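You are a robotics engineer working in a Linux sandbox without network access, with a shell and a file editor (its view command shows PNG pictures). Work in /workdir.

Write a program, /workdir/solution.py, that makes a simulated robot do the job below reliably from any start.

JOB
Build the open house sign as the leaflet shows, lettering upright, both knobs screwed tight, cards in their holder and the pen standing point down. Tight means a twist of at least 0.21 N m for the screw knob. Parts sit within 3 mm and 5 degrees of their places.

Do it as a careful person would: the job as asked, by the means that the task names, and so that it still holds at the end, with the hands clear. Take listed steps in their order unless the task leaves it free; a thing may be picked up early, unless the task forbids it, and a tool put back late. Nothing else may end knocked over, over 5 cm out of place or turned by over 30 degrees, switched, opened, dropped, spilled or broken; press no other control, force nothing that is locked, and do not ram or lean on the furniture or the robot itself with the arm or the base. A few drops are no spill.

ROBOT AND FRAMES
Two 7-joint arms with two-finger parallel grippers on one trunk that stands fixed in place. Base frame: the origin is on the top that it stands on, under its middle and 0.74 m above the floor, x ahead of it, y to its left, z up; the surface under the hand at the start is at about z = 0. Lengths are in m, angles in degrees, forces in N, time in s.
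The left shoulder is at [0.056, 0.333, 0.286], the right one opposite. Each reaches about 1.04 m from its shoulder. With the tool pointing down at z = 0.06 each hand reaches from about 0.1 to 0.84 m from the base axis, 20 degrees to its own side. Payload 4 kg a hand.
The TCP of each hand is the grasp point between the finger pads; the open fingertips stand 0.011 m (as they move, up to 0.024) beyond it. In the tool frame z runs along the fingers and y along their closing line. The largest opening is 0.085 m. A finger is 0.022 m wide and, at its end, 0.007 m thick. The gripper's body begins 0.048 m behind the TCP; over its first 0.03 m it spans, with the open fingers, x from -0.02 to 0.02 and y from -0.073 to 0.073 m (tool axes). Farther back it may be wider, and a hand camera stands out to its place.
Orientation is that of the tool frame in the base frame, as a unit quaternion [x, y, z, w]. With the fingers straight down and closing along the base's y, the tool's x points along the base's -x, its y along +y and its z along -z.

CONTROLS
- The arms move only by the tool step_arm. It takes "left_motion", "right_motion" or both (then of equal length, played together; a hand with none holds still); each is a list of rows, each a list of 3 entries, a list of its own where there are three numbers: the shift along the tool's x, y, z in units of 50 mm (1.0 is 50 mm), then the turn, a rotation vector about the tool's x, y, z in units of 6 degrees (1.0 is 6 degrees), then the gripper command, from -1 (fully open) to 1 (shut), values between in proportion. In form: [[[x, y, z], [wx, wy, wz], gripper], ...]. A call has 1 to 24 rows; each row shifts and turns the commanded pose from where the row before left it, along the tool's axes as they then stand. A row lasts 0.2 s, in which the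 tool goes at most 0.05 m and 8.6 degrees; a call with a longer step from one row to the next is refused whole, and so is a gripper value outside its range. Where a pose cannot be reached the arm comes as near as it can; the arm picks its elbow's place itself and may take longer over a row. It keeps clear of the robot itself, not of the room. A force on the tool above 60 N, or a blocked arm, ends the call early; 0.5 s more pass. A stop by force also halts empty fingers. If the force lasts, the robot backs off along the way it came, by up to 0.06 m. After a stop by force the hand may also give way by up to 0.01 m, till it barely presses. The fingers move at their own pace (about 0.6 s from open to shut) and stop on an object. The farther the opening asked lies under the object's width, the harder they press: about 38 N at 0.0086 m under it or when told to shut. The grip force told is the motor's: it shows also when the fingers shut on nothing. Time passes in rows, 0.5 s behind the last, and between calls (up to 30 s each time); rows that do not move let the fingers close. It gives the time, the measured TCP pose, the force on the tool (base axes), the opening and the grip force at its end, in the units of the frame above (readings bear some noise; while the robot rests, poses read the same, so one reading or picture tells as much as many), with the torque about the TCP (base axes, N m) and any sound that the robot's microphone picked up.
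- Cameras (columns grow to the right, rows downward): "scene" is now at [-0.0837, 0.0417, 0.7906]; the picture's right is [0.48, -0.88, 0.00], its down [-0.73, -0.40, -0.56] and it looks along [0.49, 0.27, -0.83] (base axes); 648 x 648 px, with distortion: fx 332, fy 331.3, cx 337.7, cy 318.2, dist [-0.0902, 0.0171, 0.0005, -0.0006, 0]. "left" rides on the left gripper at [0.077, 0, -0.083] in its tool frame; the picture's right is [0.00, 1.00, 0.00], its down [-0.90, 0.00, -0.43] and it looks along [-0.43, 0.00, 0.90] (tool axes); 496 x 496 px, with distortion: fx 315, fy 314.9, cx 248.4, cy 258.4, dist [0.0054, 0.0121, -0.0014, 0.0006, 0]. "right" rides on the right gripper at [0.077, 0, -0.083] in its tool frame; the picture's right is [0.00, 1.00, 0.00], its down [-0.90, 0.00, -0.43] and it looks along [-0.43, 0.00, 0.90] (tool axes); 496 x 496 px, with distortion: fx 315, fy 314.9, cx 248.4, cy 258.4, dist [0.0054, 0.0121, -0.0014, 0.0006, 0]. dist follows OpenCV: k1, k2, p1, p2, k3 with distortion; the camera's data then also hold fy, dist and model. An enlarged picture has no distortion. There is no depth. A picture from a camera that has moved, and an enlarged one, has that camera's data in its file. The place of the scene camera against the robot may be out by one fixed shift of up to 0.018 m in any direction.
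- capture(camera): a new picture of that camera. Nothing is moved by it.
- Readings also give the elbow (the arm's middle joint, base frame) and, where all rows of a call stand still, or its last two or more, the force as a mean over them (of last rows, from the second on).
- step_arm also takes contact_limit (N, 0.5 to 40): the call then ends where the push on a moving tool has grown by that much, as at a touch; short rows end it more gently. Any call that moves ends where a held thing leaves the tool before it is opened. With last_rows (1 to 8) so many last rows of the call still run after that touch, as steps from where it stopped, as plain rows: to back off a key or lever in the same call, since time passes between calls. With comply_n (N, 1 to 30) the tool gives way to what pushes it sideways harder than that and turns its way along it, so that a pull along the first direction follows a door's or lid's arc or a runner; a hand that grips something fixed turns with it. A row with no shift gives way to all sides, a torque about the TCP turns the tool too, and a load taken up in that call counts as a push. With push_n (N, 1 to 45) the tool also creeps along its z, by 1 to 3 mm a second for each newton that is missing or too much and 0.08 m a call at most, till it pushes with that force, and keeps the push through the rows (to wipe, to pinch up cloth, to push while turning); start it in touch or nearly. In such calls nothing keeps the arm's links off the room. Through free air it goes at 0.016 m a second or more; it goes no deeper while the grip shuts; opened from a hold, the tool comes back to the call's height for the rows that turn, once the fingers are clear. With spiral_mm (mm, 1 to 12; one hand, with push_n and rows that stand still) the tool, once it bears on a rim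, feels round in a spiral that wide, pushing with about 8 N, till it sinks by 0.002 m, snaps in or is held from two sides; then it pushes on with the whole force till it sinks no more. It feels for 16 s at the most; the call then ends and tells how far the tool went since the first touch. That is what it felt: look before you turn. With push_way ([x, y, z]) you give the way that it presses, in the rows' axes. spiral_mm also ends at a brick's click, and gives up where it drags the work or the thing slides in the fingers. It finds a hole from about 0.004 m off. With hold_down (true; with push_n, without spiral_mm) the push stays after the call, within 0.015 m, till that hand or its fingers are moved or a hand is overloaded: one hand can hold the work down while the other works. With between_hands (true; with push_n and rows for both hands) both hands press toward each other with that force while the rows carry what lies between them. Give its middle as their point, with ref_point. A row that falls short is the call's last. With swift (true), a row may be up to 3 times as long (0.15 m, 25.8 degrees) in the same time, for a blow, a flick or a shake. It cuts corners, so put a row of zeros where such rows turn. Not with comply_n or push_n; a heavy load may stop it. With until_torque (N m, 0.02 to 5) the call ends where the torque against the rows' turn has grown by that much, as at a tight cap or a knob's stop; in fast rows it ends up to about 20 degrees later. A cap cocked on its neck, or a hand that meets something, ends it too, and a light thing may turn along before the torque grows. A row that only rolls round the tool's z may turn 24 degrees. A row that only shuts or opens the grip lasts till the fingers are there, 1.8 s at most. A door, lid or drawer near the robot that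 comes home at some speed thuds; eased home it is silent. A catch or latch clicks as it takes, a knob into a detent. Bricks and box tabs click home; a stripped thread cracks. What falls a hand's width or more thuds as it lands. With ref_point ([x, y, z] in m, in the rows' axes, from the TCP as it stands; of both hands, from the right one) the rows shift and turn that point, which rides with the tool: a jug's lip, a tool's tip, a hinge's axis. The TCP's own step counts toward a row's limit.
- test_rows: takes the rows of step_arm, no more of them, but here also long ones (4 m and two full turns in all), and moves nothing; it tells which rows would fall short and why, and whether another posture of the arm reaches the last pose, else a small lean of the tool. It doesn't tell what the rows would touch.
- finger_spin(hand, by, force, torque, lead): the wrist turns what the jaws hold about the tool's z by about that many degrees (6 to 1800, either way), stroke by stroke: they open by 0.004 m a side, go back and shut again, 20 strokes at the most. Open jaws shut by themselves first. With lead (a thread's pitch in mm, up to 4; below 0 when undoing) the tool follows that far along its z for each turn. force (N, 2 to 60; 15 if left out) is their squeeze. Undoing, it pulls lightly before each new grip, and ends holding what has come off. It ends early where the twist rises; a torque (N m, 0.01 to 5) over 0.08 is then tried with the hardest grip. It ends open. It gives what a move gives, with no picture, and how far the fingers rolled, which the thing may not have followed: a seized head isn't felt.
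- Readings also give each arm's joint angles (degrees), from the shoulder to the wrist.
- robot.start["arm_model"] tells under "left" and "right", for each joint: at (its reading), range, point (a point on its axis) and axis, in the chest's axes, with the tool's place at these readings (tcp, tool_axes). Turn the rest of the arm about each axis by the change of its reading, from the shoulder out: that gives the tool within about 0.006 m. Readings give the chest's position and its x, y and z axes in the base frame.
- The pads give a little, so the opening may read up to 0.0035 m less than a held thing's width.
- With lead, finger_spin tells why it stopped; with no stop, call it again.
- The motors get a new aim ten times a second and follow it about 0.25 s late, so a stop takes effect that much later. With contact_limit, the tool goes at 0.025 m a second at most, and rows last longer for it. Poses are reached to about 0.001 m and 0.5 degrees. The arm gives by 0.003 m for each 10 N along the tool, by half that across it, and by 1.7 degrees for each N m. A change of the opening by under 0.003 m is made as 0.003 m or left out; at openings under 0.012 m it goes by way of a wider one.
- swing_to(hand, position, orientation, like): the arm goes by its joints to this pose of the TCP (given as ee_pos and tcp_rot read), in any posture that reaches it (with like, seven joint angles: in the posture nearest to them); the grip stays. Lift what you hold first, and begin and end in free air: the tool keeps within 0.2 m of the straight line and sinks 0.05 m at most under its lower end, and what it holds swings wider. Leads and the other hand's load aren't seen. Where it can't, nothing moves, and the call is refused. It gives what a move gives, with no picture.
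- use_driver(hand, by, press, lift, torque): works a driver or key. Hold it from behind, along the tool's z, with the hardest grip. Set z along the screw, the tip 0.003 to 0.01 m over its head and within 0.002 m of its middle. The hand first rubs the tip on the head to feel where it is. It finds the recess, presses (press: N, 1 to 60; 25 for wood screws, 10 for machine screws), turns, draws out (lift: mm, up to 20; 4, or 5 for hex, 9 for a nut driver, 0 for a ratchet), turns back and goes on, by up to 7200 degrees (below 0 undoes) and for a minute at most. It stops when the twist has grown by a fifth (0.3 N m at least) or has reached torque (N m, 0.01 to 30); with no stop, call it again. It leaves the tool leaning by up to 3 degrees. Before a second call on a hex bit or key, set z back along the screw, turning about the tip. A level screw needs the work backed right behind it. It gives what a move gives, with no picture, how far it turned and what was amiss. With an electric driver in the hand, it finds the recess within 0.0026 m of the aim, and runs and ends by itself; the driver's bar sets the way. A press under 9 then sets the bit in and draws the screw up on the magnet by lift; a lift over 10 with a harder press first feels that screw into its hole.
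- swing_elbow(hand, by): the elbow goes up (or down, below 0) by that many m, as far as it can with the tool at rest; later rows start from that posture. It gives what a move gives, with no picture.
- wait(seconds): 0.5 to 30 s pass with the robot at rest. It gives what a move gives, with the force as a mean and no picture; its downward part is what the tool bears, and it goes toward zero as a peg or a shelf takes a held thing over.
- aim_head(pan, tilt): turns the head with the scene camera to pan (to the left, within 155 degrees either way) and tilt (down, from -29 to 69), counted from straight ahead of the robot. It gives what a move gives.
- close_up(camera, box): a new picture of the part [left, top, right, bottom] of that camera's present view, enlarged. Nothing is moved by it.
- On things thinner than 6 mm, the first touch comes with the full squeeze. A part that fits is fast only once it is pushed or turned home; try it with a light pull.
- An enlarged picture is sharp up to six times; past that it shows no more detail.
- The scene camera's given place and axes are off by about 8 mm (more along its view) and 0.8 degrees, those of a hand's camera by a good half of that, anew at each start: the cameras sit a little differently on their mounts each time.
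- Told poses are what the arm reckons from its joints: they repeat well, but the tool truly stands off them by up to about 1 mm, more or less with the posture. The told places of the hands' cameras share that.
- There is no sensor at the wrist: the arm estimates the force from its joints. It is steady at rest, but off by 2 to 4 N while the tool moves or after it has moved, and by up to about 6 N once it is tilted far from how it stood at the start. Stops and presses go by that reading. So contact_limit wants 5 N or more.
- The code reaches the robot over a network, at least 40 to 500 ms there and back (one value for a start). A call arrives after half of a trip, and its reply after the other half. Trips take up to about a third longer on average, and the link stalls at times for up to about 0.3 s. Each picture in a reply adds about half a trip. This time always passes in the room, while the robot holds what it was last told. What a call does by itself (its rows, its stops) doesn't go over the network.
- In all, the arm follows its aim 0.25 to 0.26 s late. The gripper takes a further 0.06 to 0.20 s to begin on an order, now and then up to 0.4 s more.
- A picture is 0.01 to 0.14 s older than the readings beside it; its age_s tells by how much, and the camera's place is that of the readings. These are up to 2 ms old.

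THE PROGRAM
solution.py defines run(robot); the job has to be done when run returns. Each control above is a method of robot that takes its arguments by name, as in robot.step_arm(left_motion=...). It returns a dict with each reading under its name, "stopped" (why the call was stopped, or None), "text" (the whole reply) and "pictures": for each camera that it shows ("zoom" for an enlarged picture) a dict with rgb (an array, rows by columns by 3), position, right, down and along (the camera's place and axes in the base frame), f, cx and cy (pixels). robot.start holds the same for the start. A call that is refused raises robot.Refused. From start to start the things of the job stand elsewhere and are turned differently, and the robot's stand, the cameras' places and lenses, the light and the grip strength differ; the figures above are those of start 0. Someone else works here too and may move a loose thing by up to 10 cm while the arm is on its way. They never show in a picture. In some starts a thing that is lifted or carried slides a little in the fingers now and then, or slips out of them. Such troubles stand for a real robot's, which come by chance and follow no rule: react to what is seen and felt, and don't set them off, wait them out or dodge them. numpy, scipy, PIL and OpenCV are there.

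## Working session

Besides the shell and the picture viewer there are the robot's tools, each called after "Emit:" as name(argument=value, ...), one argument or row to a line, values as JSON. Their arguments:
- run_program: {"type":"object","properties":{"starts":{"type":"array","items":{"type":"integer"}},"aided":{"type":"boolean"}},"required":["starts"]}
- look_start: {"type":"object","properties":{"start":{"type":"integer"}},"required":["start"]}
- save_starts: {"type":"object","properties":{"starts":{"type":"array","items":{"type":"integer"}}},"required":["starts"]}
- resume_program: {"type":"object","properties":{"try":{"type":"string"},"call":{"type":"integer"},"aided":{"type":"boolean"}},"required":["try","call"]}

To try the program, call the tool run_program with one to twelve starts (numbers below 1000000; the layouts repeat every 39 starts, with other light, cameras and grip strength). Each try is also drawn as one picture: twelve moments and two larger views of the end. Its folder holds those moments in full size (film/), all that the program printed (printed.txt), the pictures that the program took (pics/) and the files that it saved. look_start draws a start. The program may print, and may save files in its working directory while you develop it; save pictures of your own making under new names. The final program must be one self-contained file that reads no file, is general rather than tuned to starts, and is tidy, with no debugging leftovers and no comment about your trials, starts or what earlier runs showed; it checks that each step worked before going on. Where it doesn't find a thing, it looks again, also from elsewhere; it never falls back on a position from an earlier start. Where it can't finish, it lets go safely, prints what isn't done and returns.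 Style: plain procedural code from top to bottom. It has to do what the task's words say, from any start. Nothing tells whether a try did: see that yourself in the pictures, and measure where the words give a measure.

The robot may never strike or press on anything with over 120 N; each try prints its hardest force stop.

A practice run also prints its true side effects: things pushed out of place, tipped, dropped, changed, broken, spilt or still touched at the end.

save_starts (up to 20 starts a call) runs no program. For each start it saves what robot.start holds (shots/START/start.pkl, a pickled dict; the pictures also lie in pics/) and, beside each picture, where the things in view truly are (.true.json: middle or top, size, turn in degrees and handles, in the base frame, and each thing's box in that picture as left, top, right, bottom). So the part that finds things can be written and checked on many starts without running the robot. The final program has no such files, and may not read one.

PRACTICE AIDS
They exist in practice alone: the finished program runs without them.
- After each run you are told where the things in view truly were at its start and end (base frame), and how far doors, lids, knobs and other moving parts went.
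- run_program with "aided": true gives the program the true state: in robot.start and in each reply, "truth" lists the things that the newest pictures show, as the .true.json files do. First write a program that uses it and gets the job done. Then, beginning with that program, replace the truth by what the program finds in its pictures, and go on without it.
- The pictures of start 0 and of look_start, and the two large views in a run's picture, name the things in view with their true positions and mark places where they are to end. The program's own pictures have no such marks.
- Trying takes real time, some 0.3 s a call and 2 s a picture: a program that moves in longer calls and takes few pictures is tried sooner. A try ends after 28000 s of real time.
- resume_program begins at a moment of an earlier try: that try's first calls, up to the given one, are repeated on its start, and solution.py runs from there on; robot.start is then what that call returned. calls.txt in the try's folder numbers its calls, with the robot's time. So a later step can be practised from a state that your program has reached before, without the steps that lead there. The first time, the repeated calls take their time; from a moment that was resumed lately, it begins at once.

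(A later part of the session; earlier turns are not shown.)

```bash
cd /workdir && cat src/g_find.py src/e_move.py
```

```text
# ---------------------------------------------------------------- finding things

def over(name, spots):
    """How far spots (x, y) lie within the rim of a flat thing; below zero outside it."""
    S, half = placed(things[name]['pose'], things[name]['kind']['hull'])[0]
    return (half[:2] - np.abs((spots - S[:2, 3]) @ S[:2, :2])).min(-1)


def floor_at(spots):
    """The height of the table, the mat or the base at spots (x, y)."""
    z = np.zeros(len(spots))
    for name, top in (('mat', MAT_TOP), ('base', MAT_TOP + 0.026)):
        if things[name]['pose'] is not None:
            z[over(name, spots) > 0] = top
    return z


def resting(kind, rest, spots, yaws):
    """Poses of a part that rests so with its middle over the spots, turned by the yaws."""
    poses = np.tile(np.eye(4), (len(spots), 1, 1))
    poses[:, :3, :3] = turns(Z, yaws) @ rest[:3, :3]
    poses[:, :2, 3] = spots - (poses[:, :3, :3] @ kind['middle'])[:, :2]
    poses[:, 2, 3] = floor_at(spots) + rest[2, 3] - (kind['edges'][:, :3] @ rest[2, :3]).min()
    return poses


def outline_scores(kind, poses, maps, depth):
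    """For each pose, how well and how evenly the part's colour lies inside its outline and not outside."""
    S, half = kind['outline']
    contrasts, shown, lengths = [], [], []
    for view, colour, free in maps:
        M = (into_camera(view) @ poses @ S).astype(np.float32)
        sight = unit(-np.einsum('nji,nj->ni', M[:, :3, :3], M[:, :3, 3]))
        for axis, extent, direction in zip(np.eye(3), half, M.T[:3, :3].transpose(0, 2, 1)):
            across = np.cross(sight, axis)
            along = np.linspace(-0.7, 0.7, 2 + int(4 * extent / half.max()), dtype=np.float32) * np.float32(extent)
            for side in (-1, 1):
                rims = np.sign(side * across) * half + np.multiply.outer([-depth, depth], side * unit(across))
                rims = np.einsum('nij,snj->sni', M[:, :3, :3], rims.astype(np.float32)) + M[:, :3, 3]
                uv = project(view, rims[:, None] + along[:, None, None] * direction)
                counts = pick(free, uv).prod(0)
                within, without = pick(colour, uv)
                contrasts.append((counts * (within - without)).sum(0) / np.maximum(counts.sum(0), 1))
                shown.append(counts.mean(0))
                lengths.append(np.sqrt(norm(across) * extent))
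    contrasts, shown, lengths = np.reshape([contrasts, shown, lengths], (3, len(maps), 6, -1))
    weights = shown * lengths / lengths.sum(1, keepdims=True)
    total = weights.sum((0, 1)) + 0.15
    mean = (weights * contrasts).sum((0, 1)) / total
    uneven = (weights * np.maximum(mean - contrasts, 0)).sum((0, 1)) / total
    return (mean - 0.5 * uneven) * np.minimum(weights.sum(1).max(0) / 0.7, 1)


def by_silhouette(kind, near, maps):
    """The poses with their middle near a point in which a rounded part best covers the patch of its colour."""
    middles = near + grid(*[[-0.004, 0, 0.004]] * 3)
    attitudes = [(0, 0), (180, 0), *grid([25, 60, 90, 125, 154], steps(0, 330, 30)), *grid([100], steps(15, 345, 30))]
    poses = np.array([[frame(middle) @ turn(Z, yaw) @ turn(X, tilt) @ frame(-kind['middle']) for middle in middles]
                      for tilt, yaw in attitudes])
    scores = np.zeros(poses.shape[:2])
    for view, colour, free in maps:
        M = into_camera(view) @ poses
        lumps = [project(view, lump @ M[..., :3, :3].swapaxes(2, 3) + M[..., None, :3, 3]) for lump in kind['lumps']]
        corner = np.concatenate(lumps, 2).min((0, 1, 2))
        scale = 64 / (np.concatenate(lumps, 2) - corner).max()
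        gain = cv2.warpAffine((colour - 0.4) * free, np.c_[np.eye(2), -corner] * scale, (64, 64))
        for k in np.ndindex(scores.shape):
            mask = np.zeros((64, 64), np.float32)
            for uv in lumps:
                fill_hull(mask, (uv[k] - corner) * scale, 1)
            scores[k] += np.vdot(mask, gain)
    return [poses[k, np.argmax(scores[k])] for k in [*np.argsort(-scores.max(1))[:4], 0]]


def tumble(kind, pose, maps):
    """Lets a pose wander in all ways, by ever smaller steps, to where its outline fits best."""
    S, half = kind['outline']
    levers = np.sqrt(half @ half - half ** 2)
    chance = np.random.default_rng(0)
    for spread in (0.012, 0.009, 0.006, 0.004, 0.003, 0.002):
        moves = np.tile(np.eye(4), (1200, 1, 1))
        moves[1:, :3, 3] = chance.normal(0, spread, (1199, 3)) * chance.random((1199, 1))
        moves[1:, :3, :3] = Rotation.from_rotvec(chance.normal(0, spread / levers, (1199, 3)) * 0.7).as_matrix()
        poses = pose @ S @ moves @ inv(S)
        scores = outline_scores(kind, poses, maps, np.clip(spread, 0.002, 0.004))
        pose = poses[np.argmax(scores)]
    return pose


def colour_maps(name, views, shunned=()):
    """For each view: the view, where it shows a thing's colour, and where nothing else lays claim to it."""
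    colour, floors = things[name]['kind']['colour'], ('mat', 'base') if things[name]['moved'] else ('mat',)
    claimed = [(S, half + 0.002) for S, half in [*hulls(name, *floors), *shunned]]
    speck = np.ones((3, 3) if colour == 'white' else (1, 1), np.uint8)
    return [(view, cv2.GaussianBlur(cv2.morphologyEx(likeness(view, colour), cv2.MORPH_OPEN, speck), (0, 0), 0.7),
             unclaimed(view, claimed)) for view in views]


def colour_layer(maps, spots, height):
    """How much of the colour shows at a height over the floor at spots (x, y), in the views that see there."""
    points = np.c_[spots, floor_at(spots) + height]
    colours, counts = 0, 0.3
    for view, colour, free in maps:
        uv = project(view, apply(into_camera(view), points))
        colours, counts = colours + pick(colour * free, uv), counts + pick(free, uv)
    return np.float32(colours / counts)


def search(name, maps, near, radius):
    """The likeliest poses of a thing that rests within a radius of a spot, with their scores; the best first."""
    kind = things[name]['kind']
    S, half = kind['outline']
    step = np.clip(np.median(half) / 3, 0.003, 0.015)
    yaw_step = min(np.degrees(1.5 * step / half.max()), 15)
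    ticks, around = (step * np.arange(-int(r / step) - 3, int(r / step) + 4) for r in (radius, norm(half)))
    spots, cells = near[:2] + grid(ticks, ticks), grid(around, around, [0])
    allowed = name == 'mat' or (norm(spots) > 0.075) & (over('mat', spots) > -ROOM_ROUND_MAT)
    found = []
    for rest in kind['lies']:
        box = resting(kind, rest, np.full((1, 2), 9.0), np.zeros(1))[0] @ S
        tall = np.abs(box[2, :3]) @ half
        rises = tall * np.array([-0.7, 0, 0.7] if tall > 0.016 else [0])
        layers = [colour_layer(maps, spots, box[2, 3] + rise).reshape(len(ticks), -1) for rise in rises]
        trials = []
        for yaw in np.arange(0, 360 if rest[2, 2] < 0.99 else 1 if kind['twins'] is ALL_ROUND else 180, yaw_step):
            hint = 0
            for rise, layer in zip(rises, layers):
                outside = (np.abs((cells + rise * Z) @ (turn(Z, yaw) @ box)[:3, :3]) - half).max(1) / step
                inside, ring = outside < 0.5, (outside > 0.5) & (outside < 2.5)
                kernel = np.float32(inside / inside.sum() - 0.4 * ring / ring.sum()).reshape(len(around), -1)
                hint = hint + cv2.filter2D(layer, -1, kernel).ravel() * allowed / len(rises)
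            trials.append(np.c_[spots, np.full(len(spots), yaw), hint][hint > 0.1])
        trials = np.vstack(trials)
        trials = trials[np.argsort(-trials[:, 3])[:20000], :3]
        if not len(trials):
            continue
        merits = outline_scores(kind, resting(kind, rest, trials[:, :2], trials[:, 2]), maps, step)
        while merits.max() > 0.03 and sum(each[2] is rest for each in found) < 4:
            top = trials[np.argmax(merits)]
            merits[norm(trials[:, :2] - top[:2]) < max(half.max() / 2, 0.02)] = 0
            for wide in (1.5, 0.5):
                close = top + grid(*[np.linspace(-wide, wide, 7)] * 3) * [step, step, yaw_step]
                poses = resting(kind, rest, close[:, :2], close[:, 2])
                scores = outline_scores(kind, poses, maps, 0.75 * step)
                top = close[np.argmax(scores)]
            found.append((scores.max(), poses[np.argmax(scores)], rest))
    return sorted((each[:2] for each in found), key=lambda each: -each[0])


def paint_match(name, pose, views):
    """For each of a thing's colours, how much of it shows where it should."""
    kind, matches = things[name]['kind'], []
    for colour, points in kind['paint']:
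        values = [[0.0]]
        for view in views:
            M = into_camera(view) @ pose
            uv = project(view, apply(M, points))
            seen = ((pick(view['open'], uv) > 0) & ~hidden(inv(M)[:3, 3], points, [kind['outline']], -0.0004)
                    & ~hidden(np.zeros(3), apply(M, points), screens(view, name), -0.0004))
            values.append(pick(likeness(view, colour), uv[seen]))
        matches.append(np.concatenate(values).mean())
    return matches


def fit_thing(name, guess, views, sigma, reach, axes=None, hosts=()):
    """Lays a thing on its edges from a guess that is good to sigma (shifts and turns along the axes).

    Hosts may each shift a little, and so may the head's view against the hand's. Gives the pose, the share of edges
    found, the match of the colours, a score from both, the hosts' shifts, and the share of their edges that is amiss."""
    kind = things[name]['kind']
    pivot = frame(apply(guess, kind['middle']), None if axes is None else axes[:3, :3])
    rest = inv(pivot) @ guess

    def placing(view, k):
        M, head = into_camera(view), view['camera'] == 'scene'
        if k < 0:
            return lambda x: M @ shifted(pivot, head * x[6:9]) @ nudge(x) @ rest
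        return lambda x: M @ shifted(things[hosts[k]]['pose'], head * x[6:9] + x[9:].reshape(-1, 3)[k])

    models = {name: kind, **{host: dict(things[host]['kind'], edges=things[host]['kind']['mouth']) for host in hosts}}
    jobs = [(view, models[each], placing(view, k), screens(view, each))
            for k, each in enumerate(models, -1) for view in views]
    slack = 0.0007 * any(view['camera'] == 'left' for view in views)
    x, tally = fit(jobs, [*sigma, slack, slack, slack, *[0.0015, 0.0015, 0.0007] * len(hosts)], reach)
    points, found = tally.reshape(-1, len(views), 2).sum(1).T
    pose = pivot @ nudge(x) @ rest
    paint = paint_match(name, pose, views)
    return dict(pose=pose, points=points[0], share=found[0] / (points[0] + 3) / kind['sharpness'], paint=paint[0],
                score=found[0] / (points[0] + 20) + 0.3 * sum(paint) + kind['bias'] * (pose[2, 2] > 0.8),
                shifts=x[9:].reshape(-1, 3), amiss=np.sum(points[1:] - found[1:]) / (np.sum(points[1:]) + 20))


def best_fit(name, guesses, views, sigma, reach, axes=None):
    return max((fit_thing(name, guess, views, sigma, reach, axes) for guess in guesses), key=lambda each: each['score'])


def levelled(kind, pose):
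    """The pose in which the part rests on what is under it, if that is near the given one; else None."""
    for rest in kind['lies'] + kind['rests']:
        for turned in (rest, rest @ turn(Z, 180), rest @ turn(Z, 90), rest @ turn(Z, -90)):
            up = pose[:3, :3] @ turned[2, :3]
            if kind['twins'] is ALL_ROUND and rest[2, 2] < 0.99:
                up = Z - pose[2, 2] * pose[:3, 2]
            if angle(up, Z) < 15:
                middle = apply(pose, kind['middle'])
                level = about(middle, turn(unit(np.cross(up, Z)), angle(up, Z))) @ pose
                gap = apply(level, kind['edges'][:, :3])[:, 2].min() - floor_at(middle[None, :2])[0] - rest[2, 3]
                if abs(gap) < 0.006:
                    return shifted(level, -gap * Z)
    return None


def lookalikes(kind, pose):
    return [pose @ about(kind['middle'], T) for T in kind['lookalikes']]


def candidates(name, views):
    """Poses that a thing may have near where it is thought to be."""
    thing, kind, maps = things[name], things[name]['kind'], colour_maps(name, views)
    found = search(name, maps, apply(thing['pose'], kind['middle']), 0.05)
    poses = [pose for score, pose in found[:3] if score > 0.6 * found[0][0]]
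    if thing['moved'] or not kind['rack']:
        poses = [tumble(kind, pose, maps) for pose in poses[:2]] + poses
    if poses and kind['lumps']:
        poses = by_silhouette(kind, apply(poses[0], kind['middle']), maps)
    return [each for pose in [thing['pose'], *poses] for each in lookalikes(kind, pose)]


def seats_near(name, poses):
    """The poses of the goals that lie near one of the given poses, each turned as that is."""
    kind, seats = things[name]['kind'], []
    for goal in things[name]['goals']:
        pose = min(poses, key=lambda pose: norm((pose - goal['pose'])[:3, 3]))
        if goal['hosts'] and not goal['cost'] and norm((pose - goal['pose'])[:3, 3]) < 0.02:
            seats.append(min((goal['pose'] @ twin for twin in kind['twins']), key=lambda seat: np.abs(seat - pose).sum()))
    return seats


def judge(name, guesses, views):
    """The best fit from the guesses. A part is taken to rest level or in a seat unless it clearly looks otherwise."""
    thing, kind, fits = things[name], things[name]['kind'], []
    if thing['moved'] or not kind['rack']:
        loosely = [0.004, 0.004, 0.002, 3, 3, 6]
        pose = best_fit(name, guesses, views, loosely, 0.005)['pose']
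        fits.append((-0.1, best_fit(name, [pose @ frame(slide) for slide in kind['slides']], views, loosely, 0.004)))
        guesses = [fits[-1][1]['pose'], *guesses]
    levels = [pose for pose in (levelled(kind, guess) for guess in guesses) if pose is not None]
    if levels:
        flatly = [0.004, 0.004, 0, 0, 0, 6]
        pose = best_fit(name, levels, views, flatly, 0.005)['pose']
        levels = [pose @ frame(slide) for slide in kind['slides'] if abs(pose[2, :3] @ slide) < 0.0005]
        fits.append((0, best_fit(name, levels, views, flatly, 0.003)))
    for seat in seats_near(name, [thing['pose']] + [found['pose'] for _, found in fits]):
        fits.append((0.06, fit_thing(name, seat, views, [0.001, 0.001, 0, 0.7, 0.7, 1.5], 0.003)))
    favour, found = max(fits, key=lambda each: each[0] + each[1]['score'])
    return dict(found, score=found['score'] + favour)


def spot(name, views, near, radius, shunned=()):
    """Finds a thing roughly in pictures from afar. Tells whether it was found."""
    kind = things[name]['kind']
    things[name].update(pose=None, sure=False)
    found = search(name, colour_maps(name, views, shunned), near, radius)
    fits = [(merit, fit_thing(name, guess, views, [0.005, 0.005, 0, 0, 0, 3], 0.006))
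            for merit, pose in found[:6] if merit > max(0.5 * found[0][0], 0.12)
            for guess in (lookalikes(kind, pose) if name == 'base' else [pose])]
    if fits:
        things[name]['pose'] = max(fits, key=lambda each: 1.5 * each[0] + each[1]['score'])[1]['pose']
    return bool(fits)


def calibrate(camera, views, names, sigma, reach, loose):
    """Finds the error of a camera's told pose from standing things, whose own places may be off by loose.

    Gives the share of their edges that this camera shows."""
    def moved(name, x):
        dx, dy, yaw = x[6:].reshape(-1, 3)[names.index(name)]
        return things[name]['pose'] @ nudge([dx, dy, 0, 0, 0, yaw])

    def placing(view, name):
        M, own = into_camera(view), view['camera'] == camera
        return lambda x: inv(nudge(own * x)) @ M @ moved(name, x)

    jobs = [(view, things[name]['kind'], placing(view, name), screens(view, name)) for view in views for name in names]
    x, tally = fit(jobs, [sigma] * 3 + [sigma * 100] * 3 + [loose, loose, loose * 200] * len(names), reach)
    lenses[camera]['error'] = lenses[camera]['error'] @ nudge(x)
    for name in names:
        things[name]['pose'] = moved(name, x)
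    points, found = tally[[job[0]['camera'] == camera for job in jobs]].sum(0)
    return found / (points + 3)


def calibrate_from_afar(view):
    """Calibrates a camera that may be far off, from a picture of the base. Tells whether that worked."""
    camera, trials = view['camera'], []
    for shift in grid(*[steps(-0.04, 0.04, 0.01)] * 2, [0]):
        lenses[camera]['error'] = frame(shift)
        trials.append((calibrate(camera, [view], ['base'], 0.01, 0.009, 0), lenses[camera]['error']))
    share, lenses[camera]['error'] = max(trials, key=lambda trial: trial[0])
    return share > 0.5


def mat_tint(views):
    points = apply(things['mat']['pose'], grid(steps(-0.13, 0.13, 0.01), steps(-0.35, 0.35, 0.01), [MAT_TOP]))
    tints = []
    for view in views:
        uv = project(view, apply(into_camera(view), points))
        tints.append(pick(view['tint'], uv[pick(view['open'], uv) > 0]))
    return np.median(np.vstack(tints), 0)


def find_clutter(views):
    """Boxes round whatever is neither bare mat, bare table nor a known thing: low on the mat, high beside it."""
    cell, centre = 0.002, things['mat']['pose'][:2, 3]
    xs, ys = steps(-0.3, 0.3, cell) + centre[0], steps(-0.66, 0.66, cell) + centre[1]
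    spots = grid(xs, ys)
    within = over('mat', spots)
    foreign, seen = np.abs(within) > 0.006, np.zeros(len(spots), bool)
    claimed = [(S, half + 0.004) for S, half in racks() + hulls('mat')]
    for view in views:
        uv = project(view, apply(into_camera(view), np.c_[spots, (within > 0) * MAT_TOP]))
        tint = pick(view['tint'], uv) - lenses['left']['tint']
        warm = tint[:, 0] - tint[:, 1]
        free = pick(unclaimed(view, claimed), uv) > 0
        foreign &= ~free | np.where(within > 0, warm > 0.18, warm < 0.15)
        seen |= free
    mask = (foreign & seen).reshape(len(xs), len(ys)).astype(np.uint8)
    count, labels = cv2.connectedComponents(cv2.morphologyEx(mask, cv2.MORPH_CLOSE, np.ones((3, 3), np.uint8)))
    solids = []
    for label in range(1, count):
        cells = labels.ravel() == label
        on_mat = within[cells].mean() > 0
        middle, size, yaw = cv2.minAreaRect(spots[cells].astype(np.float32))
        if cells.sum() >= (3 if on_mat else 100):
            top = 0.021 if on_mat else 0.15 if cells.sum() * cell ** 2 > 0.4 * size[0] * size[1] else 0.01
            half = np.array(size) / 2 + 0.002
            solids.append(solid([*-half, 0], [*half, top], frame([*middle, 0]) @ turn(Z, yaw)))
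    return solids

# ---------------------------------------------------------------- moving the left arm

# robot, readings, aim (the commanded pose), opening, load (a part's name and its pose in the tool's frame),
# way out (the poses that lead from a tight place into free air)
hand = {}
# by name: kind, pose (None while unknown), the solids of its rack, and how far the work on it has come
things = {}
# solids for whatever else stands on the table
clutter = []


class Trouble(Exception):
    """A step did not work."""


class NoGrip(Trouble):
    """A part lies where the fingers cannot get at it."""


def tool_pose(side='left'):
    readings = hand['readings']
    return frame(readings[side + '_ee_pos'], Rotation.from_quat(readings[side + '_tcp_rot']).as_matrix())


def grip_width():
    return hand['readings']['left_grip_width']


def rows_along(start, path, grip, pace=0.04):
    rows = []
    for goal in path:
        shift, spin = goal[:3, 3] - start[:3, 3], offset(inv(start) @ goal)[3:]
        count = int(max(1, np.ceil(norm(shift) / pace), np.ceil(norm(spin) / 7.5)))
        for i in range(count):
            axes = (start @ nudge(np.r_[0, 0, 0, spin * i / count]))[:3, :3]
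            rows.append([(axes.T @ shift / count / 0.05).tolist(), (spin / count / 6).tolist(), grip])
        start = goal
    return rows


def grip_command():
    return float(np.clip(1 - 2 * hand['opening'] / WIDEST, -1, 1))


def follow(path, pace=0.04, **options):
    """Takes the tool through the poses. Gives why it was stopped, or None."""
    rows = rows_along(hand['aim'], path, grip_command(), pace)
    for i in range(0, len(rows), 24):
        hand['readings'] = hand['robot'].step_arm(left_motion=rows[i:i + 24], **options)
        stopped = hand['readings']['stopped']
        if stopped:
            settle()
            hand['aim'] = tool_pose()
            return stopped
    hand['aim'] = path[-1]
    return None


def move(path, **options):
    """Like follow, where the whole way has to be free."""
    stopped = follow(path, **options)
    if stopped:
        raise Trouble('the arm was stopped: ' + stopped)
    miss = offset(inv(path[-1]) @ tool_pose())
    if norm(miss[:3]) > 0.006 or norm(miss[3:]) > 2:
        raise Trouble('the arm fell short of its aim')


def settle():
    hand['readings'] = hand['robot'].wait(seconds=0.5)


def set_opening(width):
    """Opens or shuts the fingers, and gives the opening that they reach."""
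    hand['opening'] = min(width, WIDEST)
    follow([hand['aim']])
    return grip_width()


def walls():
    """The table stands in a corner: solids beyond the mat's far side and beyond its left end."""
    if things['mat']['pose'] is None:
        return []
    x, y = body_points('mat')[:, :2].max(0) + ROOM_ROUND_MAT
    return [solid([x + 0.025, -2, 0], [2, 2, 2]), solid([-2, y, 0], [2, 2, 2])]


def obstacles(*leave_out):
    """The solids that the hand has to keep clear of."""
    return ROBOT_BODY + RIGHT_ARM + walls() + clutter + racks() + hulls(*leave_out)


def carried_balls():
    balls = balls_at(grip_width())
    if not hand['load']:
        return balls
    name, within = hand['load']
    points = apply(within, things[name]['kind']['skin'])
    return np.vstack([balls, np.c_[points, np.full(len(points), 0.001)]])


def raised(T, z):
    return shifted(T, Z * max(z - T[2, 3], 0))


def lifted(T, z):
    """The pose raised toward a height, as far as the wrist can keep the tool's attitude."""
    poses = np.array([raised(T, height) for height in steps(T[2, 3], max(z, T[2, 3]), 0.01)])
    joints = joints_for(poses)
    easy = (joints[:, 4] < 114) & (joints[:, 2] > 8) & (joints[:, 2] < 145) & (np.abs(joints[:, 3]) < 120)
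    return poses[max(np.argmin(np.r_[easy, False]) - 1, 0)]


def route(goal):
    """The lowest clear way to a pose: straight up, across by the joints, in an arch if need be, straight down."""
    start, balls = hand['aim'], carried_balls()
    solids = obstacles(hand['load'] and hand['load'][0])
    best, best_gap = None, 0.003
    for arch, crest in [(0, 0.5), *grid([12, 24, 36], [0.5, 0.15, 0.85])]:
        for z in steps(min(start[2, 3], goal[2, 3], 0.55), 0.56, 0.015):
            ends = np.array([lifted(start, z), lifted(goal, z)])
            joints = joints_for(ends)
            length = max(np.abs(joints[1] - joints[0]).max() / 2, 100 * norm(ends[1, :3, 3] - ends[0, :3, 3]))
            joints = np.linspace(*joints, 2 + int(length + 2 * arch))
            joints[:, 1] -= np.interp(np.linspace(0, 1, len(joints)), [0, crest, 1], [0, arch, 0])
            across = tools_for(joints)
            gap = clearance(across, balls, solids).min()
            if gap > best_gap + 0.0002 * arch and np.allclose(across[[0, -1]], ends, atol=1e-4):
                best, best_gap = [ends[0], *across[3:-2:3], ends[1]], gap
            if best_gap > 0.02:
                return best
        if best is not None and best_gap > 0.02 - 0.0006 * arch:
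            break
    if best is None:
        raise Trouble('there is no clear way for the arm')
    return best


def square_elbow():
    """Brings the elbow back over the arm's line, which keeps the wrist's joints where they were planned."""
    j1, j2, j4, j5, j6, j7 = joints_for(hand['aim'][None])[0].tolist()
    room = clearance(hand['aim'][None], carried_balls(), obstacles(hand['load'] and hand['load'][0]))[0]
    if abs(hand['readings']['left_joint angles'][2]) > 20 and room > 0.02:
        try:
            hand['readings'] = hand['robot'].swing_to(
                hand='left', position=hand['aim'][:3, 3].tolist(), like=[j1, j2, 0, j4, j5, j6, j7],
                orientation=Rotation.from_matrix(hand['aim'][:3, :3]).as_quat().tolist())
        except hand['robot'].Refused:
            pass


def travel(goal):
    path = route(goal)
    if path[0][2, 3] > hand['aim'][2, 3] + 0.002:
        move(path[:1])
    move(path[1:])
    square_elbow()
    if goal[2, 3] < hand['aim'][2, 3] - 0.0001:
        move([goal], pace=0.03)


def park_right_arm():
    """Lifts the right hand, then swings it off to its own side."""
    start, shoulder = tool_pose('right'), SHOULDER * [1, -1, 1]
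    swings = np.linspace(0, -25 - heading(start[:3, 3] - shoulder), 9)
    rows = rows_along(start, [about(shoulder, turn(Z, swing)) @ raised(start, 0.42) for swing in swings], -1)
    for i in range(0, len(rows), 24):
        hand['readings'] = hand['robot'].step_arm(right_motion=rows[i:i + 24])
```

```bash
cd /workdir && cat src/a_geom.py src/c_arm.py src/f_see.py src/b_fit.py
```

```text
import cv2
import numpy as np
from scipy.spatial.transform import Rotation

# ---------------------------------------------------------------- frames

X, Y, Z = np.eye(3)


def frame(p=(0, 0, 0), R=None):
    T = np.eye(4)
    T[:3, 3] = p
    if R is not None:
        T[:3, :3] = R
    return T


def turn(axis, degrees):
    return frame(R=cv2.Rodrigues(np.radians(degrees) * np.asarray(axis, float))[0])


def nudge(x):
    """Frame from a shift (m) and a rotation vector (degrees)."""
    return frame(x[:3], cv2.Rodrigues(np.radians(np.asarray(x[3:6], float)))[0])


def offset(T):
    """Shift (m) and rotation vector (degrees) of a frame."""
    return np.r_[T[:3, 3], np.degrees(Rotation.from_matrix(T[:3, :3]).as_rotvec())]


def inv(T):
    return frame(-T[:3, :3].T @ T[:3, 3], T[:3, :3].T)


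def apply(T, points):
    return np.asarray(points, float) @ T[:3, :3].T + T[:3, 3]


def norm(v):
    return np.linalg.norm(v, axis=-1)


def unit(v):
    v = np.asarray(v, float)
    return v / np.maximum(norm(v), 1e-12)[..., None]


def angle(a, b):
    return np.degrees(np.arccos(np.clip(unit(a) @ unit(b), -1, 1)))


def heading(v):
    return np.degrees(np.arctan2(v[1], v[0]))


def wrap(degrees):
    return (degrees + 180) % 360 - 180


def shifted(T, d):
    return frame(d) @ T


def about(point, T):
    """The turn T taken about a point."""
    return frame(point) @ T @ frame(-np.asarray(point))


# ---------------------------------------------------------------- edge models
# An edge is a row: two ends, the normals of its two faces, 1 if it shows only as an outline, and 1 if its faces
# have the thing's colour.

def box_edges(lo, hi):
    rows = []
    for k in range(3):
        i, j = (k + 1) % 3, (k + 2) % 3
        for si in (-1, 1):
            for sj in (-1, 1):
                a = np.array(lo, float)
                a[i], a[j] = (hi if si > 0 else lo)[i], (hi if sj > 0 else lo)[j]
                b = a.copy()
                b[k] = hi[k]
                rows.append(np.r_[a, b, si * np.eye(3)[i], sj * np.eye(3)[j], 0, 1])
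    return np.array(rows)


def rim_edges(corners, z, up=Z):
    pts = np.c_[np.array(corners, float), np.full(len(corners), z)]
    return np.array([np.r_[a, b, up, up, 0, 0] for a, b in zip(pts, np.roll(pts, -1, 0))])


def rectangle(x, y, half_x, half_y):
    return [(x - half_x, y - half_y), (x + half_x, y - half_y), (x + half_x, y + half_y), (x - half_x, y + half_y)]


def circle(x, y, radius, sides=24):
    a = np.arange(sides) * 2 * np.pi / sides
    return np.c_[x + radius * np.cos(a), y + radius * np.sin(a)]


def lathe_edges(profile, creases=(), sides=36):
    """Edges of a body turned about z from (radius, z) points that go from foot to top."""
    a = np.arange(sides + 1) * 2 * np.pi / sides
    ring = np.c_[np.cos(a), np.sin(a), 0 * a]
    between = unit(ring[1:] + ring[:-1])
    points = [r * ring + z * Z for r, z in profile]
    faces = [unit((z1 - z0) * between + (r0 - r1) * Z) for (r0, z0), (r1, z1) in zip(profile, profile[1:])]
    faces = [np.tile(-Z, (sides, 1))] + faces + [np.tile(Z, (sides, 1))]
    rows = []
    for k, p in enumerate(points):
        rows.append(np.c_[p[:-1], p[1:], faces[k], faces[k + 1], np.tile([k not in creases, 1], (sides, 1))])
        if k:
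            rows.append(np.c_[points[k - 1][:-1], p[:-1], faces[k], np.roll(faces[k], 1, 0), np.ones((sides, 2))])
    return np.vstack(rows)


def unpainted(edges):
    return np.c_[edges[:, :13], np.zeros(len(edges))]


def solid(lo, hi, T=None):
    """A box as its middle's frame and its half sizes."""
    lo, hi = np.array(lo, float), np.array(hi, float)
    middle = frame((lo + hi) / 2)
    return (middle if T is None else T @ middle), (hi - lo) / 2


def placed(T, solids):
    return [(T @ S, half) for S, half in solids]


def hidden(eye, points, solids, margin=0.0):
    """Which points lie behind one of the solids, seen from the eye."""
    out = np.zeros(len(points), bool)
    for S, half in solids:
        o = (eye - S[:3, 3]) @ S[:3, :3]
        d = (points - eye) @ S[:3, :3] + 1e-12
        t0, t1 = (-half - margin - o) / d, (half + margin - o) / d
        near, far = np.minimum(t0, t1).max(1), np.maximum(t0, t1).min(1)
        out |= (near < far) & (near < 1) & (near > 0)
    return out

# ---------------------------------------------------------------- the arm's shape and reach

SHOULDER = np.array([0.06, 0.33, 0.286])
UPPER_ARM, FOREARM, HAND, SIDESTEP = 0.4208, 0.3143, 0.3095, 0.0246
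JOINT_LOW = np.array([-150, -60, 10, -105, 8, -165])
JOINT_HIGH = np.array([100, 100, 144.5, 105, 112, 165])
DOWN = turn(Y, 180)
MOUNT = frame([0.077, 0, -0.0827]) @ turn(Z, 90) @ turn(X, -25.5)
WIDEST = 0.0853
# the left arm's foot with the room that the robot keeps round it, and the head's mast
ROBOT_BODY = [solid([-0.0152, -0.0568, 0], [0.0152, 0.0568, 0.34], frame([0.0615, 0.332, 0]) @ turn(Z, a))
              for a in range(0, 180, 30)] + [solid([-0.05, -0.045, 0], [0.06, 0.045, 0.9])]
RIGHT_ARM = [solid([0, -0.6, 0], [0.22, -0.27, 0.8]), solid([0, -0.6, 0.38], [0.6, -0.42, 0.8])]


def fingertip(width):
    """How far the fingers end beyond the TCP."""
    return np.sqrt(0.0575 ** 2 - (width / 2 - 0.0057) ** 2) - 0.033


def chain(a, b, count, xs, radius):
    """Balls along a finger's link from a to b (both given as y, z)."""
    return [(x, y, z, radius) for y, z in np.linspace(a, b, count) for x in xs]


def hand_balls(width):
    """The gripper, its camera and the wrist as balls (x, y, z, radius) in the tool's frame."""
    w, tip = width / 2, fingertip(width)
    crank = 0.8 * (1 - width / WIDEST)
    knuckle = (0.0306 + 0.0317 * np.cos(crank - 0.12), -0.0835 + 0.0317 * np.sin(crank - 0.12))
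    joint = (w + 0.0257, tip - 0.052)
    finger = (chain((w, tip), (w + 0.0065, tip), 2, (-0.011, 0, 0.011), 0)
              + chain((w + 0.0033, tip - 0.007), (w + 0.0033, tip - 0.034), 4, (-0.0077, 0.0077), 0.0033)
              + chain((w + 0.008, tip - 0.011), (w + 0.008, tip - 0.035), 3, (-0.003, 0.003), 0.005)
              + chain((w + 0.016, tip - 0.044), joint, 2, (0,), 0.008)
              + chain(joint, knuckle, 5, (0,), 0.0075)
              + chain((0.046, -0.08), (0.046, -0.08), 1, (0,), 0.012)
              + chain((w + 0.0085, tip - 0.0445), (0.0132, -0.0775), 3, (-0.0135, 0.0135), 0.006))
    side = finger + [(-0.015, 0.022, -0.08, 0.016), (0.015, 0.022, -0.08, 0.016), (0.058, 0.025, -0.175, 0.025)]
    middle = ([(0, 0, -0.1, 0.038), (0.083, 0, -0.097, 0.021), (0.055, 0, -0.112, 0.014),
               (-0.04, 0, -0.105, 0.02), (-0.04, 0, -0.128, 0.02)]
              + [(0, 0, z, 0.046) for z in (-0.135, -0.17, -0.21, -0.25)] + [(0, 0, -HAND, 0.06)])
    return np.vstack([side, np.array(side) * [1, -1, 1, 1], middle])


HAND_BALLS = np.array([hand_balls(mm / 1000) for mm in range(86)], np.float32)


def balls_at(width):
    return HAND_BALLS[np.clip(np.round(np.asarray(width) * 1000).astype(int), 0, 85)]


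def clearance(tools, balls, solids, floor=0.0):
    """The least gap (up to 0.04 m) between the balls and the table or the solids, for each pose of the tool."""
    tools = tools.astype(np.float32)
    centres = balls[..., :3].astype(np.float32) @ tools[:, :3, :3].transpose(0, 2, 1) + tools[:, None, :3, 3]
    radii = np.broadcast_to(balls[..., 3], centres.shape[:2])
    least = np.minimum((centres[..., 2] - radii).min(1) - floor, 0.04)
    lo, hi = centres.min(0) - radii[0, :, None] - 0.04, centres.max(0) + radii[0, :, None] + 0.04
    for S, half in solids:
        span = np.abs(S[:3, :3]) @ half
        near = ((lo < S[:3, 3] + span) & (hi > S[:3, 3] - span)).all(1)
        if near.any():
            q = np.abs((centres[:, near] - np.float32(S[:3, 3])) @ np.float32(S[:3, :3])) - np.float32(half)
            outside = np.maximum(q, 0)
            gaps = np.sqrt(np.einsum('nki,nki->nk', outside, outside)) - radii[:, near]
            least = np.minimum(least, np.where(gaps > 0, gaps, -1).min(1))
    return least


def turns(axis, degrees):
    return Rotation.from_rotvec(np.radians(degrees)[:, None] * axis).as_matrix()


def joints_for(tools):
    """Angles of joints 1, 2, 4, 5, 6 and 7 for poses of the tool, with the elbow up and joint 3 at zero."""
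    x, y, h = (tools[:, :3, 3] - HAND * tools[:, :3, 2] - SHOULDER).T
    r = np.sqrt(np.maximum(x * x + y * y - SIDESTEP ** 2, 1e-6))
    d = np.hypot(r, h)
    lift = np.arccos(np.clip((UPPER_ARM ** 2 + d * d - FOREARM ** 2) / (2 * UPPER_ARM * d), -1, 1))
    bend = np.arccos(np.clip((d * d - UPPER_ARM ** 2 - FOREARM ** 2) / (2 * UPPER_ARM * FOREARM), -1, 1))
    j1, j2, j4 = np.degrees([np.arctan2(SIDESTEP, r) - np.arctan2(y, x), np.arctan2(r, h) - lift, bend])
    W = turns(Y, -j2 - j4) @ turns(Z, j1) @ tools[:, :3, :3]
    j5, j6, j7 = np.degrees([np.arctan2(W[:, 1, 2], W[:, 0, 2]), np.arccos(np.clip(W[:, 2, 2], -1, 1)),
                             np.arctan2(-W[:, 2, 1], W[:, 2, 0])])
    return np.c_[j1, j2, j4, j5, j6, j7]


def tools_for(joints):
    j1, j2, j4, j5, j6, j7 = joints.T
    plane = turns(Z, -j1)
    upper, fore = plane @ turns(Y, j2), plane @ turns(Y, j2 + j4)
    tools = np.tile(np.eye(4), (len(joints), 1, 1))
    tools[:, :3, :3] = fore @ turns(Z, j5) @ turns(Y, j6) @ turns(Z, j7 + 180)
    tools[:, :3, 3] = (SHOULDER + SIDESTEP * plane[:, :, 1] + UPPER_ARM * upper[:, :, 2] + FOREARM * fore[:, :, 2]
                       + HAND * tools[:, :3, 2])
    return tools


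def strain(tools):
    """Zero for poses that the arm reaches with ease, more near its limits, infinite beyond them."""
    joints = joints_for(tools)
    spare = np.minimum(joints - JOINT_LOW, JOINT_HIGH - joints) / [20, 20, 7, 30, 15, 25]
    return np.where(spare.min(1) < 0, np.inf, (np.maximum(1 - spare, 0) ** 2).sum(1))

# ---------------------------------------------------------------- pictures

# A tint is log red/green, log blue/green and log brightness, less the mat's. A colour is a set of soft rules for it:
# weights for the three, and the sums at which the rule begins to hold and holds fully.
UNCOLOURED = [([0.83, 0.55, 0], -0.2, -0.08), ([-0.83, -0.55, 0], -0.16, -0.07), ([0, -1, 0], -0.2, -0.08)]
COLOURS = {
    'walnut': [([0.83, 0.55, -0.03], 0.03, 0.09), ([-0.83, -0.55, 0], -0.35, -0.22)],
    'white': UNCOLOURED + [([1.2, -1.2, 1], 0.15, 0.5), ([-1, 1, -0.22], -0.52, -0.4), ([0, 0, 1], -0.45, 0),
                           ([-0.83, -0.55, 0], -0.09, -0.04)],
    'black': UNCOLOURED + [([0, 0, -1], -0.1, 0.8)],
    'brass': [([0, -1, 0], 0.42, 0.7), ([1, 0, 0], -0.15, 0)],
    'green': [([-0.83, -0.55, 0], 0.08, 0.28), ([0.45, -1, 0], -0.05, 0.08), ([-1, 0, 0], -0.15, -0.03)],
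    'red': [([0.83, 0.55, 0], 0.16, 0.36)],
    'blue': [([0.3, 1, 0], 0.05, 0.18), ([-1, 0, 0], -0.3, -0.15)],
    'teal': [([-1, -0.6, 0], 0.1, 0.35), ([-0.45, 1, 0], -0.05, 0.08)],
}

lenses = {}  # by camera: its error against the told pose, the doubt (m) that is left, and the mat's tint in it


def fill_hull(image, uv, value):
    corners = np.round(np.clip(uv, -20000, 20000)).astype(np.int32)
    cv2.fillConvexPoly(image, cv2.convexHull(corners), value)


def blind_spots(camera):
    """The parts of the left arm that may be in a camera's way, as groups of balls in the base frame."""
    readings = hand['readings']
    balls = balls_at(readings['left_grip_width']).astype(float)
    y, z = balls[:, 1].copy(), balls[:, 2].copy()
    balls[:, :3] = apply(tool_pose(), balls[:, :3])
    groups = [balls[(side * y >= 0) & (z > -0.085)] for side in (-1, 1)]
    if camera == 'scene':
        joints = [SHOULDER * [1, 1, 0], SHOULDER, readings['left_elbow'], balls[-1, :3]]
        groups += [np.c_[[a, b], [radius, radius]] for a, b, radius in zip(joints, joints[1:], (0.055, 0.07, 0.07))]
        groups.append(balls[z < -0.075])
    return groups


def make_view(picture, camera, blind):
    """A picture made ready for use; 'open' marks where the arm is not in the way."""
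    rgb = picture['rgb'].astype(np.float32)
    image = cv2.GaussianBlur(np.sqrt(rgb + 10) / 5, (0, 0), 0.8)
    logs = np.log(cv2.GaussianBlur(rgb, (0, 0), 0.8) + 8)
    view = dict(image=image, faint=max(1.5 * np.median(norm(image[:, 2:] - image[:, :-2])), 0.025),
                tint=np.dstack([logs[..., 0] - logs[..., 1], logs[..., 2] - logs[..., 1], logs.mean(2)]),
                camera=camera, told=told_pose(picture), f=picture['f'],
                centre=np.array([picture['cx'], picture['cy']]), open=np.zeros(rgb.shape[:2], np.uint8))
    palm = int(picture['cy'] + 0.7 * picture['f']) if camera == 'left' else len(rgb)
    view['open'][3:min(palm, len(rgb) - 3), 3:-3] = 1
    for balls in blind:
        rims = balls[:, None, :3] + (balls[:, None, 3:] + lenses[camera]['doubt']) * unit(grid(*[[-1, 0, 1]] * 3))
        points = apply(into_camera(view), rims.reshape(-1, 3))
        fill_hull(view['open'], project(view, points[points[:, 2] > 0.015]), 0)
    return view


def look(camera, points=None, margin=0.012):
    """A picture with the arm at rest, enlarged to the given points."""
    first = hand['robot'].start['pictures'][camera]
    size = full = len(first['rgb'])
    corner = np.zeros(2)
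    if points is not None:
        told = tool_pose() @ MOUNT if camera == 'left' else told_pose(first)
        seen = apply(inv(told @ lenses[camera]['error']), points)
        uv = project(dict(f=first['f'], centre=np.array([first['cx'], first['cy']])), seen)
        rim = margin * first['f'] / np.maximum(seen[:, 2:], 0.03)
        lo, hi = np.clip((uv - rim).min(0), 0, full), np.clip((uv + rim).max(0), 0, full)
        size = int(np.clip((hi - lo).max(), full / 6 + 1, full))
        corner = np.clip((lo + hi - size) / 2, 0, full - size)
    left, top = (int(c) for c in corner)
    picture = hand['robot'].close_up(camera=camera, box=[left, top, left + size, top + size])['pictures']['zoom']
    return make_view(picture, camera, blind_spots(camera))


def told_pose(picture):
    axes = np.array([picture['right'], picture['down'], picture['along']]).T
    return frame(picture['position'], Rotation.from_matrix(axes).as_matrix())


def into_camera(view):
    return inv(view['told'] @ lenses[view['camera']]['error'])


def how_like(tints, colour):
    """How surely tints (less the mat's) are of a colour, from 0 to 1."""
    rules = [(tints @ np.float32(weights) - low) / (high - low) for weights, low, high in COLOURS[colour]]
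    return np.clip(np.min(rules, 0), 0, 1)


def likeness(view, colour):
    """For each pixel, how surely it has the colour. For the mat's grey: how much less warm it is than most."""
    if colour == 'grey':
        warmth = view['tint'][..., 0] - view['tint'][..., 1]
        return np.clip((np.percentile(warmth[view['open'] > 0], 75) - warmth) / 0.3, 0, 1)
    if colour not in view:
        view[colour] = how_like(view['tint'] - lenses[view['camera']]['tint'], colour)
    return view[colour]


def known(*leave_out):
    return [thing for name, thing in things.items() if name not in leave_out and thing['pose'] is not None]


def body_points(name):
    return apply(things[name]['pose'], things[name]['kind']['skin'])


def racks():
    return [each for thing in things.values() for each in thing['rack']]


def screens(view, *leave_out):
    """What may hide a thing, as solids in the camera's frame."""
    solids = racks()
    for thing in known('mat', *leave_out):
        solids += placed(thing['pose'], thing['kind']['cores'])
    return placed(into_camera(view), solids)


def unclaimed(view, solids):
    """Marks the pixels that show neither the robot nor one of the solids."""
    free = view['open'].copy()
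    for S, half in solids + ROBOT_BODY * (view['camera'] == 'left'):
        points = apply(into_camera(view), skeleton([(S, half)], 0.1))
        if (points[:, 2] > 0.02).sum() > 2:
            fill_hull(free, project(view, points[points[:, 2] > 0.02]), 0)
    return free.astype(np.float32)


def hulls(*leave_out):
    return [each for thing in known(*leave_out) for each in placed(thing['pose'], thing['kind']['hull'])]

# ---------------------------------------------------------------- fitting models to pictures

CROWD = 60  # more points than this on a model in one picture add little: their errors are alike


def project(view, points):
    """Pixels of points given in the camera's frame."""
    return points[..., :2] / np.maximum(points[..., 2:], 1e-3) * view['f'] + view['centre']


def pick(image, uv):
    """The nearest pixels; the rim's for points outside the picture."""
    at = np.clip(uv + 0.5, 0, np.array(image.shape[1::-1]) - 1).astype(np.int32)
    return image[at[..., 1], at[..., 0]]


def edge_points(view, model, M, screens=(), step=5.0):
    """Points on the edges that show, closer on short ones; M leads into the camera's frame.

    Also gives each point's edge, with 1 in the place for outlines wherever it is one in this view."""
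    E = model['edges'].copy()
    eye = np.linalg.inv(M)[:3, 3]
    sight = unit(eye - (E[:, :3] + E[:, 3:6]) / 2)
    first, second = (sight * E[:, 6:9]).sum(1) > 0, (sight * E[:, 9:12]).sum(1) > 0
    shown = np.where(E[:, 12] > 0, first != second, first | second)
    E[:, 12] = first != second
    E = E[shown & (apply(M, E[:, :3])[:, 2] > 0.02) & (apply(M, E[:, 3:6])[:, 2] > 0.02)]
    length = np.minimum(norm(project(view, apply(M, E[:, :3])) - project(view, apply(M, E[:, 3:6]))), 4000)
    size, square = norm(E[:, :3] - E[:, 3:6]), np.abs(E[:, 6:12]).sum(1) == 2
    length *= np.where(square & (size > 0.005), np.sqrt(size.max(initial=0) / size) ** 0.8, 1)
    ends = np.cumsum(length)
    marks = np.arange(step / 2, ends[-1] if len(ends) else 0, step)
    which = np.searchsorted(ends, marks)
    E = E[which]
    points = E[:, 3:6] - ((ends[which] - marks) / length[which])[:, None] * (E[:, 3:6] - E[:, :3])
    seen = pick(view['open'], project(view, apply(M, points))) > 0
    points, E = points[seen], E[seen]
    seen = ~hidden(eye, points, model['cores'], -0.0004) & ~hidden(np.zeros(3), apply(M, points), screens, -0.0004)
    return points[seen], E[seen]


def edge_normals(view, M, points, edges):
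    """The points' pixels, and the directions across their edges there, which lead out of the thing."""
    uv = project(view, apply(M, points))
    along, out = (project(view, apply(M, points + 1e-4 * unit(way))) - uv
                  for way in (edges[:, 3:6] - edges[:, :3], edges[:, 6:9] + edges[:, 9:12]))
    normal = unit(along)[:, ::-1] * [1, -1]
    return uv, np.where((normal * out).sum(1, keepdims=True) < 0, -normal, normal)


def sample(image, uv):
    uv = uv.astype(np.float32)
    return cv2.remap(image, uv[..., 0], uv[..., 1], cv2.INTER_LINEAR, borderMode=cv2.BORDER_REPLICATE)


def nearest_edges(view, colour, edges, uv, normal, reach, scale):
    """For each point the likeliest edge across it: how far off in pixels, and how clear (0 to 1).

    An edge is likelier with the thing's colour on its inner side and, if it is an outline, not on its outer one."""
    span = int(np.ceil(reach)) + 2
    steps = np.arange(-span, span + 1)
    line = uv[:, None] + steps[None, :, None] * normal[:, None]
    side = (normal[:, ::-1] * [1, -1])[:, None]
    profile = sum(sample(view['image'], line + k * side) for k in (-2, -1, 0, 1, 2)) / 5
    slope = norm(profile[:, 2:] - profile[:, :-2])
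    mid, before, after = slope[:, 1:-1], slope[:, :-2], slope[:, 2:]
    clear = mid ** 2 / (mid ** 2 + view['faint'] ** 2) * ((mid >= before) & (mid > after))
    paint = likeness(view, colour)
    inner = np.maximum(*(sample(paint, line[:, 2:-2] - k * normal[:, None]) for k in (1.5, 3)))
    outer = np.maximum(*(sample(paint, line[:, 2:-2] + k * normal[:, None]) for k in (3, 3 + 0.002 * scale)))
    suits = np.where(edges[:, 12:13] > 0, inner * (1 - 0.65 * outer), np.minimum(inner, outer))
    suits = np.where(edges[:, 13:] > 0, suits + 0.05, 1)
    best = np.argmax(clear * suits * mid ** 0.3 * np.exp(-0.5 * (steps[2:-2] / (0.6 * reach)) ** 2), 1)
    m, b, a, clear, suits = (each[np.arange(len(uv)), best] for each in (mid, before, after, clear, suits))
    fine = np.clip(0.5 * (a - b) / np.maximum(2 * m - a - b, 1e-9), -0.5, 0.5)
    return steps[2:-2][best] + fine, clear * np.minimum(suits / 0.35, 1)


def fit(jobs, sigma, reach, step=5.0):
    """Finds the numbers x (0 give or take sigma) that lay models on their edges in pictures.

    A job is (view, model, function from x to the model's frame in the camera's, screens in the camera's frame).
    reach is how far off (m) the edges may be at first. Gives x and, for each job, how many edge points it has and found."""
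    sigma = np.array(sigma, float)
    x = np.zeros(len(sigma))
    free = np.flatnonzero(sigma)
    tally = np.zeros((len(jobs), 2))
    for narrowing in (1, 0.6, 0.35, 0.2, 0.1, 0.05, 0):
        marks = []
        for k, (view, model, place, screens) in enumerate(jobs):
            M = place(x)
            points, edges = edge_points(view, model, M, screens, step)
            tally[k] = 0
            if len(points) < 4:
                continue
            uv, normal = edge_normals(view, M, points, edges)
            scale = view['f'] / np.median(apply(M, points)[:, 2])
            pixels = np.clip(reach * narrowing * scale, 2.5, 60)
            off, clear = nearest_edges(view, model['colour'], edges, uv, normal, pixels, scale)
            tally[k] = len(off), np.sum(clear * np.exp(-0.5 * (off / max(1.2, 0.0003 * scale)) ** 2))
            marks.append((view, place, points, uv + off[:, None] * normal, normal, clear / (1 + len(off) / CROWD), pixels))
        for _ in range(3):
            H, g = np.eye(len(free)), -x[free] / sigma[free]
            for view, place, points, goal, normal, clear, pixels in marks:
                M = place(x)
                now = project(view, apply(M, points))
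                miss = ((goal - now) * normal).sum(1)
                J = np.zeros((len(points), len(free)))
                for i, k in enumerate(free):
                    moved = place(x + 1e-3 * sigma * (np.arange(len(x)) == k))
                    if not np.array_equal(moved, M):
                        J[:, i] = ((project(view, apply(moved, points)) - now) * normal).sum(1) * 1e3
                weight = clear / (1 + (miss / (0.3 * pixels)) ** 2) ** 2 / (0.6 * pixels) ** 2
                H += J.T @ (weight[:, None] * J)
                g += J.T @ (weight * miss)
            x[free] += np.linalg.solve(H, g) * sigma[free]
    return x, tally
```

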